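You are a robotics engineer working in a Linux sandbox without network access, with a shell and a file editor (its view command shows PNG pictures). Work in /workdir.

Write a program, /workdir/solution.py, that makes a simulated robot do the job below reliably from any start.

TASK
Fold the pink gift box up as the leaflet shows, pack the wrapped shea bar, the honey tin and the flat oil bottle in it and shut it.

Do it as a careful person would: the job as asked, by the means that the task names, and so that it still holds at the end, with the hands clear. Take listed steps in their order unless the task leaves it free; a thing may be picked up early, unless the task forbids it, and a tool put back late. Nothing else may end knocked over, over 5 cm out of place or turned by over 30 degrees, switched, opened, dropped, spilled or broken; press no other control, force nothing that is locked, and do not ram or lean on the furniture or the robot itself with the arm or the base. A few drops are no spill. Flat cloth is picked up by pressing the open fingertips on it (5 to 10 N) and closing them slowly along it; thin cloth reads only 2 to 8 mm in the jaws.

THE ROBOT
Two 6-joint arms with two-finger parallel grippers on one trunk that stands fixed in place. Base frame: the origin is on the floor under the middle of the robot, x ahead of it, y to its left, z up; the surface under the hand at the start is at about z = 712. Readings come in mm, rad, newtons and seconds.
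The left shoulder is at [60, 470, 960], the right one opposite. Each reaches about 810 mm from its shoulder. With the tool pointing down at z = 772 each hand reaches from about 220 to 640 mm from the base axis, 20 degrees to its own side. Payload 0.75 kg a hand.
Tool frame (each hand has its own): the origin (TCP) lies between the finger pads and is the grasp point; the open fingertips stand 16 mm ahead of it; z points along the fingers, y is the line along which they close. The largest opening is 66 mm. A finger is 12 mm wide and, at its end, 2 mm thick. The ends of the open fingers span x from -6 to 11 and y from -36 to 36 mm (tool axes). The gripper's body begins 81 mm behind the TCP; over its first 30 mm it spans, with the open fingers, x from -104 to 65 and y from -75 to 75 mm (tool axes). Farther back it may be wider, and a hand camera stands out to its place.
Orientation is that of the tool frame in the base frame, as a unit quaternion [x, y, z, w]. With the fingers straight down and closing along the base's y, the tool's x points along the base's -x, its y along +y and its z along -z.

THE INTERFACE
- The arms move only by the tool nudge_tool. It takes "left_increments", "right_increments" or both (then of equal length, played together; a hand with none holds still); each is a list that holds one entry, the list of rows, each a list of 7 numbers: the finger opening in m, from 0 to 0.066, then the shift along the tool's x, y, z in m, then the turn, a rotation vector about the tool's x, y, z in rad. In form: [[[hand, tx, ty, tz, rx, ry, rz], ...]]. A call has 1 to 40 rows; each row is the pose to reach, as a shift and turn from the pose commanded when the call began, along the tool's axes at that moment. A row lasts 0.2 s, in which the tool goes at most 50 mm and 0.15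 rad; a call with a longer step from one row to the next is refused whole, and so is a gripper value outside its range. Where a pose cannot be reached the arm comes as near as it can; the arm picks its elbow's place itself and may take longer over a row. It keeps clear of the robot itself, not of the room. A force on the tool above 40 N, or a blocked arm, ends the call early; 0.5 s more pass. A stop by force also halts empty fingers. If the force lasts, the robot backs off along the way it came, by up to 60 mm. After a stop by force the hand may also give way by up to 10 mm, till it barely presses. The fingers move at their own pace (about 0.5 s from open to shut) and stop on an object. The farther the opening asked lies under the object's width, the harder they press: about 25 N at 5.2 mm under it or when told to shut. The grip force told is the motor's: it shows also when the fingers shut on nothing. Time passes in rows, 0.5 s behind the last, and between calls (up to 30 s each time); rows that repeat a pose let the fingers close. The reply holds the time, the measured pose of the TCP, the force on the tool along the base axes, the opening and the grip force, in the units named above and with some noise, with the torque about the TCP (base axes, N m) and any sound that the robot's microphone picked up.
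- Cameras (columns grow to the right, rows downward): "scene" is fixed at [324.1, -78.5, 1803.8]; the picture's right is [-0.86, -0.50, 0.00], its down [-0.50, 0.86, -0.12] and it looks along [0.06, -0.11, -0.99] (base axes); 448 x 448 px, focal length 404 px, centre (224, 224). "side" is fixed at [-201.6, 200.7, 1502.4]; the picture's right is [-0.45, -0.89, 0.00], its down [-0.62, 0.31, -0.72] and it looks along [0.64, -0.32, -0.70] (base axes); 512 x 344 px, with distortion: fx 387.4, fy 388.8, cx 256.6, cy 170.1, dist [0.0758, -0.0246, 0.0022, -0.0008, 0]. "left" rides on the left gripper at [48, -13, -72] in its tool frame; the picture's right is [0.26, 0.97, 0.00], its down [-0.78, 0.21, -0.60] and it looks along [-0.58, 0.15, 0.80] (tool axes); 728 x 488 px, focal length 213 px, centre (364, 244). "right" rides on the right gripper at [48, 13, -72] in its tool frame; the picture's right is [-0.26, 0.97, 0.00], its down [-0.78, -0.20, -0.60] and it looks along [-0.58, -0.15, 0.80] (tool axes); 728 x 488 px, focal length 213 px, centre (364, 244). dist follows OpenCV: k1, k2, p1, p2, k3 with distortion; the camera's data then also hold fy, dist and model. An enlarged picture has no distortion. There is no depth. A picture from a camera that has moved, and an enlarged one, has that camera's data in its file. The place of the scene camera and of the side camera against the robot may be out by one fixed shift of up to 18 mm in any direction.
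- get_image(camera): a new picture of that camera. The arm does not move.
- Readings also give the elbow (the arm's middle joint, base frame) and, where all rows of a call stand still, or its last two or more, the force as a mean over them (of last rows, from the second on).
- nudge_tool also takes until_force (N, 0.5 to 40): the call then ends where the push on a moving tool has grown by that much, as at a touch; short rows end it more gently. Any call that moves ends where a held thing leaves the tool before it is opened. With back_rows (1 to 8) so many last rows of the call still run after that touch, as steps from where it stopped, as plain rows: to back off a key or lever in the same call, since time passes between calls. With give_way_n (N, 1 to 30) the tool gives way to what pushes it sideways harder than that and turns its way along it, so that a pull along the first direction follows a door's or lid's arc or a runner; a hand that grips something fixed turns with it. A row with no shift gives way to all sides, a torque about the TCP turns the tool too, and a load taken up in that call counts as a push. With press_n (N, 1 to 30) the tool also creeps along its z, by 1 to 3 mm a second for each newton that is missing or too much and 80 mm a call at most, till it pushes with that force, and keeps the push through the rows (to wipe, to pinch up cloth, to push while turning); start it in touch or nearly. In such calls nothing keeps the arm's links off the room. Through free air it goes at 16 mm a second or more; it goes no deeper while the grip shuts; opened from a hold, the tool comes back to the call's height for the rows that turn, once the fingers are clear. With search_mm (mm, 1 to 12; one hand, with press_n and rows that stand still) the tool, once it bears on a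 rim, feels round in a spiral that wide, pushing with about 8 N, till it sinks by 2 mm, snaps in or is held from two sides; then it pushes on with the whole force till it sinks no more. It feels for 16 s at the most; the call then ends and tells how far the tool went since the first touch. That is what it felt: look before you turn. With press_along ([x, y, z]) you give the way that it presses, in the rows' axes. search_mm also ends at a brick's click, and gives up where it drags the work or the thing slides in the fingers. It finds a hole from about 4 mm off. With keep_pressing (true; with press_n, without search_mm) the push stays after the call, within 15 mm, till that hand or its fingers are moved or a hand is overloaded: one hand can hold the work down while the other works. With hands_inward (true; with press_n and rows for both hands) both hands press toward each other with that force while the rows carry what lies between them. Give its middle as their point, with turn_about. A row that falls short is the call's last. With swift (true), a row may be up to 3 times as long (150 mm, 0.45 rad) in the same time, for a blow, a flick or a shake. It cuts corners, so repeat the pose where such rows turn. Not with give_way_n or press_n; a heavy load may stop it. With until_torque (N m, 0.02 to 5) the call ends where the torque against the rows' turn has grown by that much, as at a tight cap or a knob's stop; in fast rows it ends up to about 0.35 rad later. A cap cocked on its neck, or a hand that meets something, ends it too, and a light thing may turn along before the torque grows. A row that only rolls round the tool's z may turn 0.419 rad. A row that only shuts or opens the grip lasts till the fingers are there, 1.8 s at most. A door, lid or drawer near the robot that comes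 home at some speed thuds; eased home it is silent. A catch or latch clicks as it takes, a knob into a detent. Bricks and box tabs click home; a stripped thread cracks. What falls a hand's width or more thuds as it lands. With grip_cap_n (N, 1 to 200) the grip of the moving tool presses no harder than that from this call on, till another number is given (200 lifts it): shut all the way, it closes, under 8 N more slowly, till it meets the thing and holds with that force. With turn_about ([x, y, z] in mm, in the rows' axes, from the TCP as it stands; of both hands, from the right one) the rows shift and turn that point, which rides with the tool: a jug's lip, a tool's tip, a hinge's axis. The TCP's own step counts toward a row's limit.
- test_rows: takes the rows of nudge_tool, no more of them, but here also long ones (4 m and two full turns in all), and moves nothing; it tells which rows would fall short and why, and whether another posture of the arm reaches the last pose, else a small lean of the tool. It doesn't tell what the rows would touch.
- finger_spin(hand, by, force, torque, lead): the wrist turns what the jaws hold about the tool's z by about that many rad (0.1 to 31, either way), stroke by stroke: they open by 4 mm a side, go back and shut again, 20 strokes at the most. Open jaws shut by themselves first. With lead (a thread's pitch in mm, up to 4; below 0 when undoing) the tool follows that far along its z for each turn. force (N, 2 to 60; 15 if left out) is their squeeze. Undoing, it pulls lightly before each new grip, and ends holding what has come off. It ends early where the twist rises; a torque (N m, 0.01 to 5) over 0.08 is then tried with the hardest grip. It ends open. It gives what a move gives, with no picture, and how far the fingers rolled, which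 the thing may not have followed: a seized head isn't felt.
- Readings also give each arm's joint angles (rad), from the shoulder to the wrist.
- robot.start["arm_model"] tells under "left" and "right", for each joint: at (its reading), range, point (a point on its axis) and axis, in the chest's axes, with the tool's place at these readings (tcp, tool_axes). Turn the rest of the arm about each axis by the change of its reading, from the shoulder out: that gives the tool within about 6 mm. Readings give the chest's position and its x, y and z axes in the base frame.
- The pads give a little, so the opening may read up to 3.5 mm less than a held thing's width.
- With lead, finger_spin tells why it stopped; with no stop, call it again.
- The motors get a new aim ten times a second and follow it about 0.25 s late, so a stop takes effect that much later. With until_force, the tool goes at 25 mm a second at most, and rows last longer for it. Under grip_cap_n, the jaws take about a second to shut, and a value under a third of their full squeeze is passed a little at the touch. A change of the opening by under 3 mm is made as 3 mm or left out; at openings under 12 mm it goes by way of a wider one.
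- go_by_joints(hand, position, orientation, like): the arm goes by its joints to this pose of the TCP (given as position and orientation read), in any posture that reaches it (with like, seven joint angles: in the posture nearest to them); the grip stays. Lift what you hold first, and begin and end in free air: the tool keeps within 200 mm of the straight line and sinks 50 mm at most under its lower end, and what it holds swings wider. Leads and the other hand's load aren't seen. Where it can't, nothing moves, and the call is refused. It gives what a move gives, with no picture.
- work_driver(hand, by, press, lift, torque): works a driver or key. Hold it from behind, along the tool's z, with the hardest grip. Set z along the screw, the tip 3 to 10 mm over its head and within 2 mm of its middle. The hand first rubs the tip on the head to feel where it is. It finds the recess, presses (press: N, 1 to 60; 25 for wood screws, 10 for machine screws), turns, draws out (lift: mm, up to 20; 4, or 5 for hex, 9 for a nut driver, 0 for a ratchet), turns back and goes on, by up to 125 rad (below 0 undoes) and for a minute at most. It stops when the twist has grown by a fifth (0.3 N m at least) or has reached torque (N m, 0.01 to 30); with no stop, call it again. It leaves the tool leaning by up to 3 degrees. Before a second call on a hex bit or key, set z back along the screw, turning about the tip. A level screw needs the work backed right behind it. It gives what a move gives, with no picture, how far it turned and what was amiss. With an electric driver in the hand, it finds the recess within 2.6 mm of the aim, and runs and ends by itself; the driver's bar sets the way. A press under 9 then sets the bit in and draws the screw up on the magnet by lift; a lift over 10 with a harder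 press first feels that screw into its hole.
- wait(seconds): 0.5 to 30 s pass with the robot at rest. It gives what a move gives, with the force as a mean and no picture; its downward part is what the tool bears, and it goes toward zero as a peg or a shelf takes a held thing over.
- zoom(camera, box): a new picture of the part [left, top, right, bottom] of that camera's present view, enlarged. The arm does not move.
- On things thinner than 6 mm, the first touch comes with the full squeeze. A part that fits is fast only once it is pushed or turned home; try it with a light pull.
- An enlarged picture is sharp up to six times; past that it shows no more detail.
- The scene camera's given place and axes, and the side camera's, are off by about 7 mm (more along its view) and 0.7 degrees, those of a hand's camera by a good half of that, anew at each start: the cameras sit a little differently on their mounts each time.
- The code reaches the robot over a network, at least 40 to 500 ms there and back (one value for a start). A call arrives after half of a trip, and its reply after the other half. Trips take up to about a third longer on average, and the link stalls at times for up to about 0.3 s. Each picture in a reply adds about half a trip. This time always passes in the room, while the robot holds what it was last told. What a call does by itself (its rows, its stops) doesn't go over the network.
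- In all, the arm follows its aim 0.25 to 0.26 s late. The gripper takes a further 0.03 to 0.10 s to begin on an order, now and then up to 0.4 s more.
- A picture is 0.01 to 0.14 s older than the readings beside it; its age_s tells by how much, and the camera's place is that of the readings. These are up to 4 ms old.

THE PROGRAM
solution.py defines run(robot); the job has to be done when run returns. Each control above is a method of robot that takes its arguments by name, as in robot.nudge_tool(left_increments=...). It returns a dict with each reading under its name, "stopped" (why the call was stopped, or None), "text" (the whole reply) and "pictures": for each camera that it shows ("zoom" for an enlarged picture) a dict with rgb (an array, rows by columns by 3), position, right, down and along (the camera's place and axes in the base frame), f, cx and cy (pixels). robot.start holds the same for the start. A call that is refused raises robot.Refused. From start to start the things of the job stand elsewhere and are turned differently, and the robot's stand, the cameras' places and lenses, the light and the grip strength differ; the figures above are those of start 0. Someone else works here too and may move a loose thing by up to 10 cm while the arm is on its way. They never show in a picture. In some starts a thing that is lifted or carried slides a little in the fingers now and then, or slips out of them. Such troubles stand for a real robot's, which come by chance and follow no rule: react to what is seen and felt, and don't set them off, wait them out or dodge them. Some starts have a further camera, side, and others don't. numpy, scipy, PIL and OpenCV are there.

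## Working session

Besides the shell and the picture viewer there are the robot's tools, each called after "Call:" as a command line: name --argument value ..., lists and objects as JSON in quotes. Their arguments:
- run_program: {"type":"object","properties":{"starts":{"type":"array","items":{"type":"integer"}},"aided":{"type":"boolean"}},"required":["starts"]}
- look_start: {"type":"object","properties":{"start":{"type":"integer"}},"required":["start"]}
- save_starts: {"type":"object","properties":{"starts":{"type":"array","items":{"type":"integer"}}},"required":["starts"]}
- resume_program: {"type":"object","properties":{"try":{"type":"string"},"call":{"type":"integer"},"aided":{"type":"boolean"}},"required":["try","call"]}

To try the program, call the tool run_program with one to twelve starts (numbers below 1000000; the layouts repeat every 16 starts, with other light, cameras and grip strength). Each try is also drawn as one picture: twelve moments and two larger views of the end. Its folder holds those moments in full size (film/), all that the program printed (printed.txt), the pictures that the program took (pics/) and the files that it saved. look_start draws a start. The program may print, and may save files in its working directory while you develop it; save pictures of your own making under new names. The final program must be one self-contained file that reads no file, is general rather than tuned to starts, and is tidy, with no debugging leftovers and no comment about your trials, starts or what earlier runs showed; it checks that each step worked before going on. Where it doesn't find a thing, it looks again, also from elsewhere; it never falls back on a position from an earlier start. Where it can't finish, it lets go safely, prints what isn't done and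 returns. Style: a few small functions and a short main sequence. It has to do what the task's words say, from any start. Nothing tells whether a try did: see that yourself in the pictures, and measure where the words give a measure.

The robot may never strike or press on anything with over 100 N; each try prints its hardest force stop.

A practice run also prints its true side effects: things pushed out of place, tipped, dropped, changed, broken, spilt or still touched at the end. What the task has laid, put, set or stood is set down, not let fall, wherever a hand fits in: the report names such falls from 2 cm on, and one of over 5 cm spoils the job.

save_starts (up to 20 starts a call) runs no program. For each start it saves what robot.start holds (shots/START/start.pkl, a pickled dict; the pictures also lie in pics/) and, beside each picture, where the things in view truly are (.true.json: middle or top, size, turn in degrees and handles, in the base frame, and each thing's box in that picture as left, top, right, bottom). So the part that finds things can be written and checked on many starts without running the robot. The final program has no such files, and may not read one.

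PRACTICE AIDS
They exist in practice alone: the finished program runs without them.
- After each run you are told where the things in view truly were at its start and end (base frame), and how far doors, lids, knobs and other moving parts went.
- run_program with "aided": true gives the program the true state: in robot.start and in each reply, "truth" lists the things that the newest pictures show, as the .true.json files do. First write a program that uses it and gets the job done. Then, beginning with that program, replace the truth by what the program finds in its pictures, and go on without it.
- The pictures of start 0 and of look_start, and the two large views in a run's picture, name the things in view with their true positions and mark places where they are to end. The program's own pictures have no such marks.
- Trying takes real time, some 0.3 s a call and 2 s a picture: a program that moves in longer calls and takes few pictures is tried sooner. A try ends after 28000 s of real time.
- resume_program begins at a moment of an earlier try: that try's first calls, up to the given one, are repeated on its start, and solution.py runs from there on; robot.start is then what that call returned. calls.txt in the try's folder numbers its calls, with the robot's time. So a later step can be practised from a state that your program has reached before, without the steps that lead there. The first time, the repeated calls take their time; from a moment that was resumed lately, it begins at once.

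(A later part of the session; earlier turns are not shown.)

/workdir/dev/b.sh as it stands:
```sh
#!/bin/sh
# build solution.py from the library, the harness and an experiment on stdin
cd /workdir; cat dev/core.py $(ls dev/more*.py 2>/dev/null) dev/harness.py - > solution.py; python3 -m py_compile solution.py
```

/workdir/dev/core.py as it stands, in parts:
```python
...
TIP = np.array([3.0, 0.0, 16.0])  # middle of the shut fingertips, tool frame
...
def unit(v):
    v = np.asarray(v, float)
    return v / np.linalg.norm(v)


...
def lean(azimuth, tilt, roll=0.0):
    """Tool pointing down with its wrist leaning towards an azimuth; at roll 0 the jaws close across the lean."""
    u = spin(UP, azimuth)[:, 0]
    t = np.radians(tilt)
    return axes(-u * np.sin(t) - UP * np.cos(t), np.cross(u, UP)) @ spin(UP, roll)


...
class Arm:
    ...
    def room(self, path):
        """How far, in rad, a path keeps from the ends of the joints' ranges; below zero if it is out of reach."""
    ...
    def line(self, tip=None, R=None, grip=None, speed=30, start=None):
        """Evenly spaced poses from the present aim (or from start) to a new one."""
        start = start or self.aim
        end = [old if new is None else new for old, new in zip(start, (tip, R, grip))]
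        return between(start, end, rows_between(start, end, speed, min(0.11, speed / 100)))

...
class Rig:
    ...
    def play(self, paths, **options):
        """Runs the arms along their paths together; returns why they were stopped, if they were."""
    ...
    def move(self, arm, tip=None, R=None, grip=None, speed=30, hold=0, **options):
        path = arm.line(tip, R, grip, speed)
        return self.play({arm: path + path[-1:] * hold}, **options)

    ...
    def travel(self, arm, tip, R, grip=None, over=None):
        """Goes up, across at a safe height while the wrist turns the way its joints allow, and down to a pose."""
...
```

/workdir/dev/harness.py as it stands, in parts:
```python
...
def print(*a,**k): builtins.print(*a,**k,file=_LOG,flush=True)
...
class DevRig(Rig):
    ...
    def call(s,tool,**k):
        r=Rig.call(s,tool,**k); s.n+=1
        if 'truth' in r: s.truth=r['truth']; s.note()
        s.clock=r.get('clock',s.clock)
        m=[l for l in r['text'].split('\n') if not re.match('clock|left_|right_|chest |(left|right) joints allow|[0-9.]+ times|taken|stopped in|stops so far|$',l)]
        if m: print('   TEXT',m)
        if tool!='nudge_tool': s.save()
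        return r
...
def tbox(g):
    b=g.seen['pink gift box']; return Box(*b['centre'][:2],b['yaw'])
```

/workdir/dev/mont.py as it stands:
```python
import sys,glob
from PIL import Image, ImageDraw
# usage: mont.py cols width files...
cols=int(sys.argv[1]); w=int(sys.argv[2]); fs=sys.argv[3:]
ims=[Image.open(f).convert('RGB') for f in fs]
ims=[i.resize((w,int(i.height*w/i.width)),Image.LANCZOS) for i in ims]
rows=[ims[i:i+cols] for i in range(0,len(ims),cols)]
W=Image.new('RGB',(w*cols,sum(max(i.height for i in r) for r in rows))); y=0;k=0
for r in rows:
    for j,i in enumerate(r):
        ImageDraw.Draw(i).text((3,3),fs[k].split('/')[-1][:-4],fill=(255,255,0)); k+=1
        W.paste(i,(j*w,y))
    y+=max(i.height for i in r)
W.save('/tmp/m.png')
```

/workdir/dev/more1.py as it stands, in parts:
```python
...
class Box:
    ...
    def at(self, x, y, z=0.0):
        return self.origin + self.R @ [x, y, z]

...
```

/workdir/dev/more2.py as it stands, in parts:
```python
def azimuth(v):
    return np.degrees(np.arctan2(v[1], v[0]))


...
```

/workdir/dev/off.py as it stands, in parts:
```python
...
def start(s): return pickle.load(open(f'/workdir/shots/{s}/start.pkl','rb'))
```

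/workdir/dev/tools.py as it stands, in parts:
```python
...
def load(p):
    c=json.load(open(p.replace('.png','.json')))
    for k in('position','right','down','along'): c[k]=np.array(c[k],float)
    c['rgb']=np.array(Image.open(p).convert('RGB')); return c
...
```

```bash
cd /workdir; for r in 024 025 038 039 041 042 043 046 047; do echo "#### $r"; sed -n '/^def run(robot)/,$p' runs/${r}_start15/solution.py; done; grep -E "==|look" runs/036_start15/log.txt runs/037_start15/log.txt | cut -c1-170
```

```text
#### 024
def run(robot):
    g=resume(robot,'021_start15',7)
    for k,s in(('RS',1),('LS',-1)):
        for i in range(4):
            b=tbox(g); a=g.ang(k); print('== stroke',k,a)
            stroke(g,g.right,b.at(86.5*s,0),b.way(s,0),48.3,a,overfold=(None if a<22 else 110 if a<45 else 140))
            g.move(g.right,g.right.aim[0]+[0,0,40])
            g.look('scene',b.at(0,0),60)
            if g.ang(k)>70: break
#### 025
def run(robot):
    g=resume(robot,'024_start15',51)
    for k,s in(('LS',-1),):
        for i in range(5):
            b=tbox(g); a=g.ang(k); print('== stroke',k,a)
            stroke(g,g.right,b.at(86.5*s,0),b.way(s,0),48.3,a,overfold=(None if a<22 else 110 if a<45 else 155))
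            g.move(g.right,g.right.aim[0]+[0,0,40])
            g.look('scene',b.at(0,0),60)
            if g.ang(k)>70: break
#### 038
def run(robot):
    g=resume(robot,'037_start15',236)
    L,R=g.left,g.right
    withdraw(g,L); park(g,L)
    pin(g,R,tbox(g).at(0,35,3),tbox(g).way(0,1),least=35,grip=24)
    b=tbox(g); a=g.ang('IW')+g.ang('WT')
    fold_over(g,L,b.at(0,-126,4.5),b.way(0,-1),46,a,178)
    g.look('side',tbox(g).at(0,0),70)
#### 039
def run(robot):
    g=resume(robot,'037_start15',236)
    L,R=g.left,g.right
    withdraw(g,L); park(g,L)
    pin(g,R,tbox(g).at(0,35,3),tbox(g).way(0,1),least=35,grip=12)
    b=tbox(g); a=g.ang('IW')+g.ang('WT')
    path=roll_path(b,a); path=rolled(path,best_roll(L,path)); print('room',L.room(path))
    t,M,_=path[0]
    g.travel(L,t+b.way(0,-1)*15+10*UP,M,0,over=TABLE+90)
    follow(g,L,path+path[-1:]*3,grip_cap_n=200)
    g.look('side',b.at(0,0),70)
    g.play({L:[(*path[-1][:2],0)]*3})
    g.look('side',b.at(0,0),70)
    L.push=0*UP
    g.move(L,grip=30,hold=2); withdraw(g,L); park(g,L); withdraw(g,R); park(g,R)
    g.look('side',b.at(0,0),70)
#### 041
def run(robot):
    g=resume(robot,'040_start15',256)
    L,R=g.left,g.right
    b=tbox(g); L.push=0*UP; L.rest_here()
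    t,M,_=L.aim
    for f in(0,10,20,27,33):
        L.push=-f*UP; g.move(L,t,grip=0,hold=2)
    g.call('wait',seconds=3)
    g.look('side',b.at(0,0),70)
    for cap in(14,8,25):
        g.move(L,t-2*UP,grip=0,hold=4,grip_cap_n=cap)
    g.look('side',b.at(0,0),70)
#### 042
def run(robot):
    g=resume(robot,'037_start15',225)
    L,R=g.left,g.right
    withdraw(g,L); park(g,L)
    pin(g,R,tbox(g).at(0,35,3),tbox(g).way(0,1),least=35,grip=12)
    b=tbox(g); a=g.ang('IW')+g.ang('WT')
    path=roll_path(b,a,x=-45); path=rolled(path,best_roll(L,path)); print('room',L.room(path),'gap',gap(path,[R.aim]))
    t,M,_=path[0]
    g.travel(L,t+b.way(0,-1)*20+10*UP,M,0,over=TABLE+90)
    g.move(L,t+b.way(0,-1)*10,speed=10)
    g.move(L,t,speed=6)
    g.play({L:path[:8]},grip_cap_n=200)
    follow(g,L,path[8:-4])
    L.push=-8*UP
    end=(b.at(-45,-68.3,18),M@np.eye(3),0); end=(end[0],path[-1][1],0)
    g.play({L:[end]*4})
    g.look('side',b.at(0,0),70)
    withdraw(g,R,90); b=tbox(g)
    top=b.at(58,-66.5,53); M=aside(R,top,[L.aim],-120,tilts=(15,25)); print('gap',gap([(top,M,0)],[L.aim]),R.room([(top,M,0)]),M)
    g.travel(R,top+15*UP,M,0,over=TABLE+90)
    g.move(R,top,speed=5,hold=1)
    for f in(10,18,24,29,33):
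        R.push=-f*UP; g.move(R,top-f/10*UP,hold=2)
    g.look('side',b.at(0,0),70)
#### 043
def run(robot):
    g=resume(robot,'042_start15',253)
    L,R=g.left,g.right
    b=tbox(g)
    top=b.at(74,-66.5,53); M=lean(-100,35,180); print('gap',gap([(top,M,0)],[L.aim]),R.room([(top,M,0)]))
    g.move(R,b.at(74,0,80),M,0); g.move(R,top+12*UP)
    g.move(R,top,speed=5,hold=1)
    for f in(10,18,24,29,33):
        R.push=-f*UP; g.move(R,top-f/10*UP,hold=2)
    g.look('side',b.at(0,0),70)
#### 046
def run(robot):
    g=resume(robot,'045_start15',273)
    L,R=g.left,g.right
    R.rest_here(); g.move(R,R.aim[0]+60*UP); g.resync(R)
    g.travel(R,np.array([330,-280,830.]),lean(-90,0,90),66)
    b=tbox(g)
    pin(g,L,b.at(0,0,3),b.way(0,-1),least=15)
    for sx in (1,-1):
        k='RW' if sx>0 else 'LW'
        b=tbox(g); stroke(g,R,b.at(82.2*sx,200),b.way(sx,0),39.3,0,overfold=110 if sx<0 else None)
        print('==',g.tr())
        if g.ang(k)<40:
            b=tbox(g); stroke(g,R,b.at(82.2*sx,200),b.way(sx,0),39.3,g.ang(k),overfold=110)
            print('==',g.tr())
    b=tbox(g); stroke(g,R,b.at(0,252.4),b.way(0,1),42,0)
    print('==',g.tr())
    b=tbox(g); stroke(g,R,b.at(0,252.4),b.way(0,1),42,g.ang('FLAP'),overfold=110)
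    print('==',g.tr())
    g.look('side',tbox(g).at(0,150),90)
#### 047
def run(robot):
    g=resume(robot,'046_start15',337)
    L,R=g.left,g.right
    b=tbox(g); stroke(g,R,b.at(-82.2,200),b.way(-1,0),39.3,g.ang('LW'),overfold=110)
    print('==',g.tr())
    for sx in (-1,1):
        b=tbox(g); crease(g,R,b.at(82.2*sx,200),b.way(sx,0),154,inset=38)
        print('==',g.tr())
    b=tbox(g); crease(g,R,b.at(0,252.4),b.way(0,1),154,inset=38)
    print('==',g.tr())
    g.look('side',tbox(g).at(0,150),90)
runs/036_start15/log.txt:== crease RS 72.7 145
runs/036_start15/log.txt:105 look scene (398 -144 714 y178 t0) LS=80 RS=79 LFE=-1 RFE=0 LBE=-1 RBE=0
runs/036_start15/log.txt:== crease RS 79.5 155
runs/036_start15/log.txt:113 look scene (417 -144 714 y176 t0) LS=79 RS=83 LFE=-1 RFE=-3 LBE=-1 RBE=-3
runs/036_start15/log.txt:== crease LS 79.9 150
runs/036_start15/log.txt:121 look scene (394 -143 714 y178 t0) LS=80 RS=83 LFE=0 RFE=-3 LBE=0 RBE=-3
runs/037_start15/log.txt:146 look scene (355 -13 714 y180 t0) LS=80 RS=87 LFE=-1 LBE=-1
runs/037_start15/log.txt:== ear 1
runs/037_start15/log.txt:== ear -1
runs/037_start15/log.txt:== ear 1
runs/037_start15/log.txt:== ear -1
runs/037_start15/log.txt:200 look side (355 -12 714 y-180 t0) LS=77 RS=84 LFE=85 RFE=85
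runs/037_start15/log.txt:== stroke 0
runs/037_start15/log.txt:== stroke 8.8
runs/037_start15/log.txt:== stroke 16.3
runs/037_start15/log.txt:== stroke 26.1
runs/037_start15/log.txt:236 look side (359 -31 714 y-180 t0) LS=77 RS=84 LFE=84 RFE=84 LBE=85 RBE=84 WT=6 IW=55
```

```bash
cd /workdir; python3 dev/lay.py 365 -30 180
```

```text
(no output)
```

View /tmp/m.png

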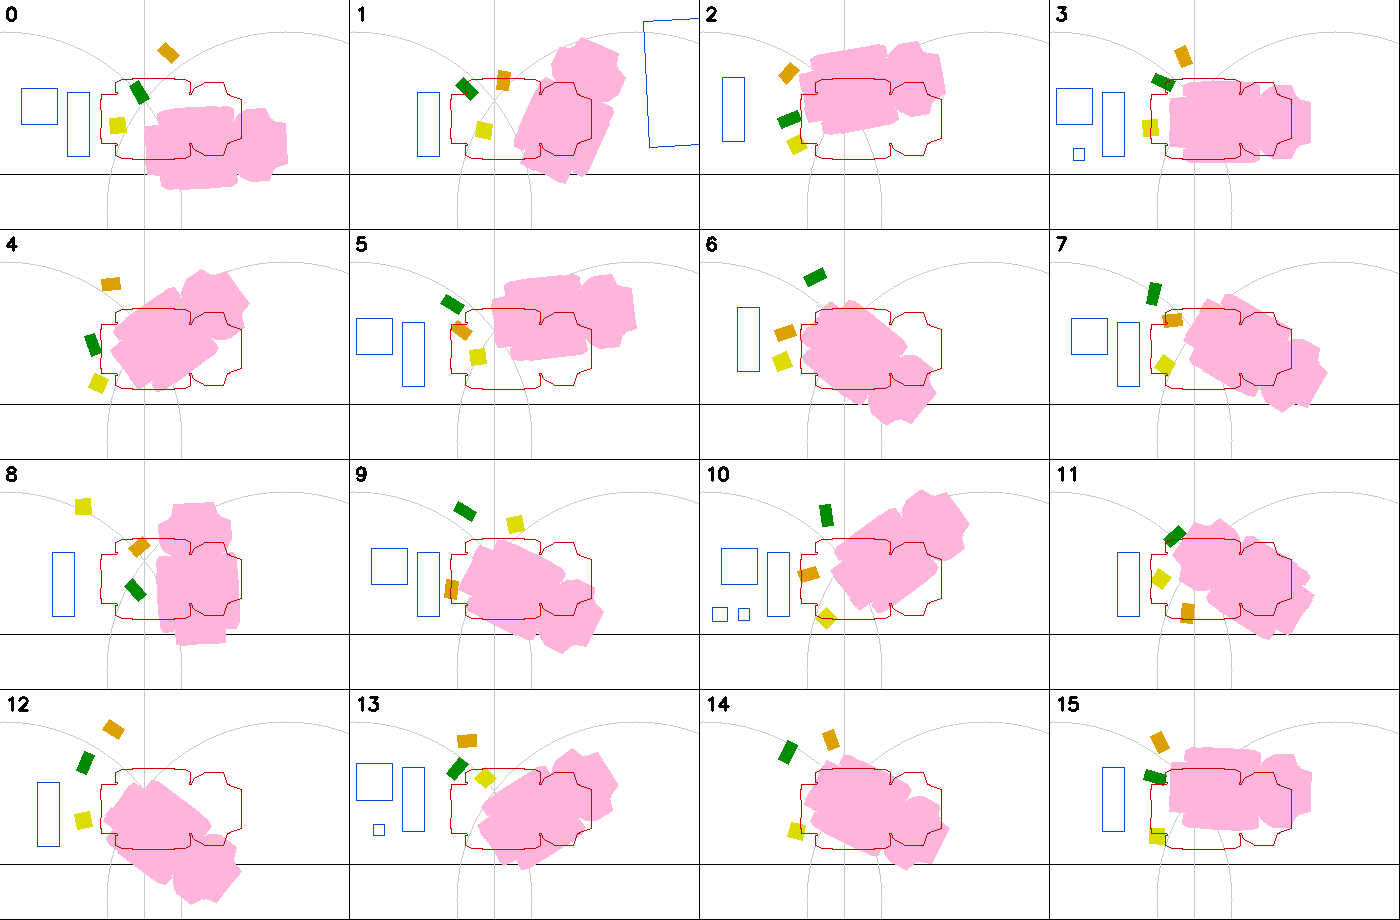

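```bash
cd /workdir; ls runs/037_start15/pics runs/045_start15/pics runs/055_start15/pics runs/049_start15/pics runs/048_start15/pics| grep png | tr '\n' ' '; sed -n '/^def run(robot)/,$p' runs/006_start15/solution.py; tail -3 runs/055_start15/calls.txt; cat runs/055_start15/printed.txt
```

```text
153_zoom.png 182_zoom.png 243_zoom.png 282_zoom.png 314_zoom.png 326_zoom.png 432_zoom.png 449_zoom.png 456_zoom.png 463_zoom.png 465_left.png 433_zoom.png 451_zoom.png 456_zoom.png 474_zoom.png 479_zoom.png 487_zoom.png 491_zoom.png def run(robot):
    g=Rig(robot); g.cams=robot.start['pictures']; rng=np.random.default_rng(1); data=[]
    tr(g); b=[t for t in robot.start['truth'] if t['name']=='pink gift box'][0]
    home={'right':[300,-420,1000],'left':[300,380,1000]}
    for h in home: g.go(h,home[h],DOWN)
    for k in range(2): data.append(('scene',g.look('scene',np.array(b['centre'])+[0,-60,0],110-k*30),None))
    for h in home:
        K=Kin(robot.start['arm_model'][h]); sg=1 if h=='left' else -1; n=0
        while n<26:
            p=np.array([rng.uniform(300,520),sg*rng.uniform(-100,230),rng.uniform(800,900)])
            R=lean(sg*rng.uniform(60,180),rng.uniform(0,45),rng.uniform(-100,100))
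            c=p+R@[48,0,-72]; d=R@[-.58,0,.8]
            if d[2]>-.4: continue
            hit=c+d*(712-c[2])/d[2]
            if np.linalg.norm(hit[:2]-np.array(b['centre'][:2])+[0,30])>170: continue
            q=q6(g.last,h); ok=True
            path=g.line(h,p,R)
            for pp,RR,_ in path:
                q2,e=K.ik(pp,RR,q); ok&=e<.5 and np.abs(q2-q).max()<.4 and q2[2]>.3; q=q2
                if not ok: break
            if not ok or len(path)>38: continue
            g.go(h,p,R,g=[66,0,30][n%3],hold=1); n+=1
            data.append((h,g.image(h),{k:v for k,v in g.last.items() if k not in('pictures','truth','text')}))
        g.go(h,home[h],DOWN)
    pickle.dump((data,robot.start['arm_model'],b),open('cal.pkl','wb'))
421 1023.6 s nudge_tool
422 1029.6 s wait
423 1030.0 s zoom
```

```bash
cd /workdir; python3 dev/mont.py 3 500 runs/037_start15/pics/243_zoom.png runs/037_start15/pics/282_zoom.png runs/045_start15/pics/326_zoom.png runs/049_start15/pics/456_zoom.png runs/055_start15/pics/491_zoom.png runs/048_start15/pics/465_left.png; ls runs/055_start15/pics | tail -3; du -sh runs; df -h /workdir | tail -1
```

```text
487_zoom.png
491_zoom.json
491_zoom.png
427M	runs
/dev/vda        252G  2.0G   80G   3% /
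```

View /tmp/m.png

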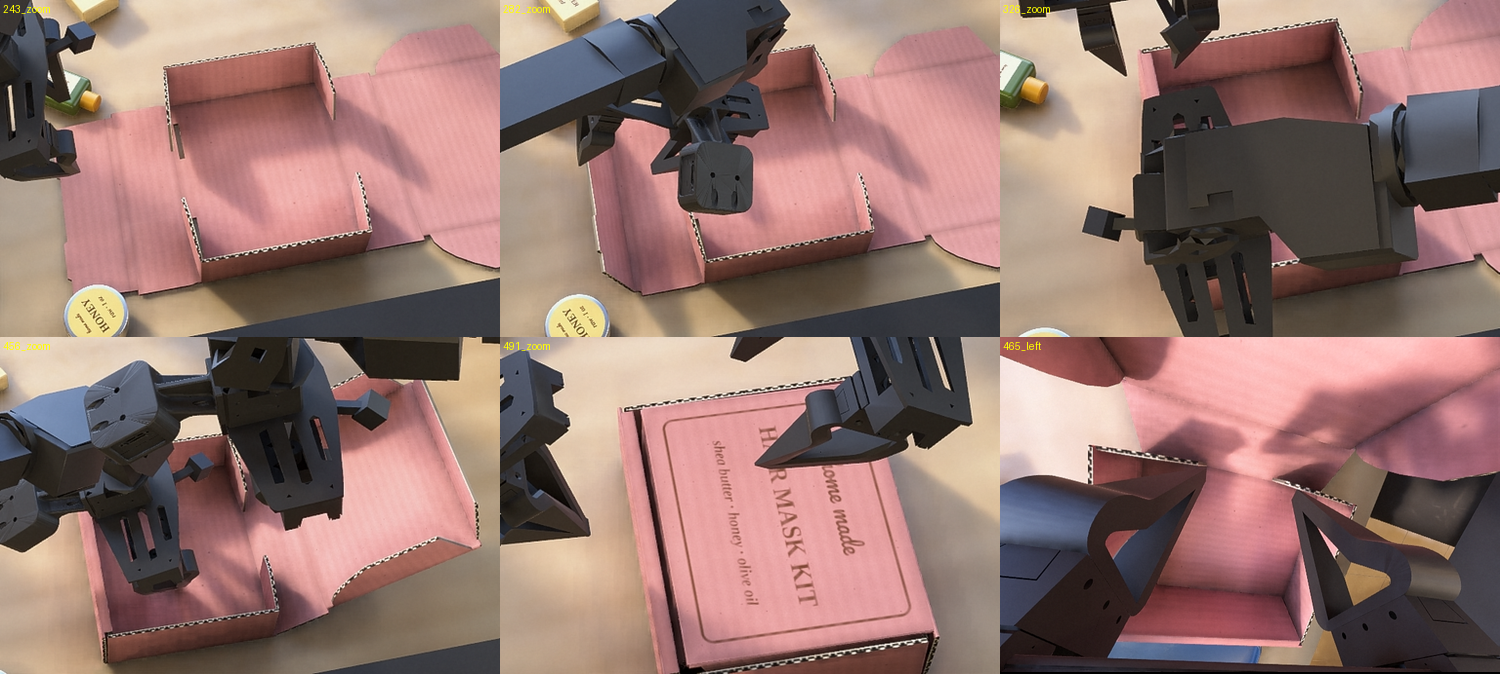

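```bash
cd /workdir; cat > /tmp/a.py <<'E'
import pickle,numpy as np,cv2
out=[]
for run in ('006_start15','006_start3'):
    data,am,b=pickle.load(open(f'runs/{run}/cal.pkl','rb'))
    for h in('left','right'):
        D=[d for d in data if d[0]==h]
        out.append([D[k][1]['rgb'] for k in (0,1)])
im=np.vstack([np.hstack(out[0]+out[1]),np.hstack(out[2]+out[3])])
cv2.imwrite('/tmp/m.png',cv2.resize(im,None,fx=.55,fy=.55,interpolation=cv2.INTER_AREA)[...,::-1])
E
python3 /tmp/a.py
```

```text
(no output)
```

View /tmp/m.png

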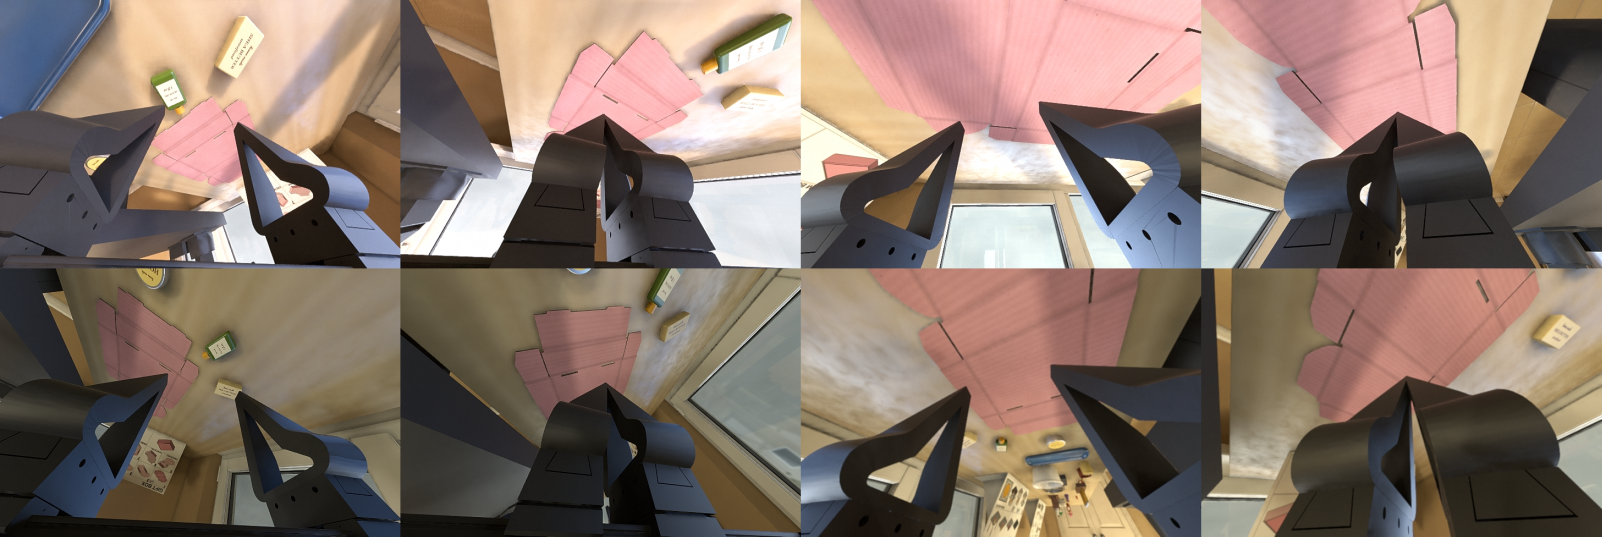

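```bash
cd /workdir; dev/b.sh <<'E'
SIGHT = unit([-0.08, 0, 1])
def view_pose(arm, target, far, az, tilt, roll, grip=0):
    R = lean(az, tilt, roll)
    return target + R @ (TIP - far * SIGHT - [48, -13 * arm.side, -72]), R, grip
def run(robot):
    g=DevRig(robot); L,R=g.arms; data=[]; rng=np.random.default_rng(3)
    def keep(cam,r,tag):
        c=r['pictures'][cam if cam in r['pictures'] else 'zoom']
        data.append(dict(cam=cam,tag=tag,pic=c,reply={k:v for k,v in r.items() if k not in('pictures','truth','text')},truth=dict(g.seen)))
    def home(a): return np.array([260,400*a.side,1000.]),lean(90*a.side,0,90*a.side),0
    g.play({a:a.line(*home(a)) for a in g.arms})
    keep('scene',g.call('get_image',camera='scene'),'whole')
    c=g.cams['scene']
    for pt,half in(([400,-120,712],400),([420,60,712],260)):
        d=np.array(pt,float)-c['position']; z=d@c['along']; u=c['cx']+c['f']*(d@c['right'])/z; v=c['cy']+c['f']*(d@c['down'])/z; h=min(half*c['f']/z,223)
        u,v=np.clip([u,v],h,448-h)
        keep('scene',g.call('zoom',camera='scene',box=[int(u-h),int(v-h),int(u+h),int(v+h)]),'zoom')
    b=tbox(g)
    for a in g.arms:
        sh=np.array([60,470*a.side,960.])
        t=b.at(0,60); t[:2]+=np.clip(sh[:2]-t[:2],-60,60)*[0,1]
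        az=azimuth(sh-t); n=0
        for da,tilt,roll,far in((0,20,90,380),(35,35,180,300),(-35,35,270,300),(0,25,0,330),(0,40,135,260),(-20,15,225,300),(20,15,45,300)):
            for extra in(0,10,20):
                p=view_pose(a,t,far,az+da,tilt+extra,roll)
                if a.room([p])>.1: break
            else: print('skip',a.name,da,tilt,roll); continue
            g.travel(a,*p); g.move(a,hold=1)
            keep(a.name,g.call('get_image',camera=a.name),'box')
        if a is L:
            for name in('wrapped shea bar','honey tin','flat oil bottle'):
                if name not in g.seen: continue
                t=np.array(g.seen[name]['centre']); az=azimuth(sh-t)
                for tilt in(0,10,20,30,40,50):
                    p=view_pose(a,t,230,az,tilt,rng.choice([90,180,270]),66)
                    if a.room([p])>.1: break
                g.travel(a,*p,over=880); g.move(a,hold=1)
                keep(a.name,g.call('get_image',camera=a.name),name)
        g.travel(a,*home(a))
    pickle.dump((data,{k:v for k,v in robot.start.items() if k not in('pictures','truth','text')}),open('data.pkl','wb'))
E
```

```text
(no output)
```

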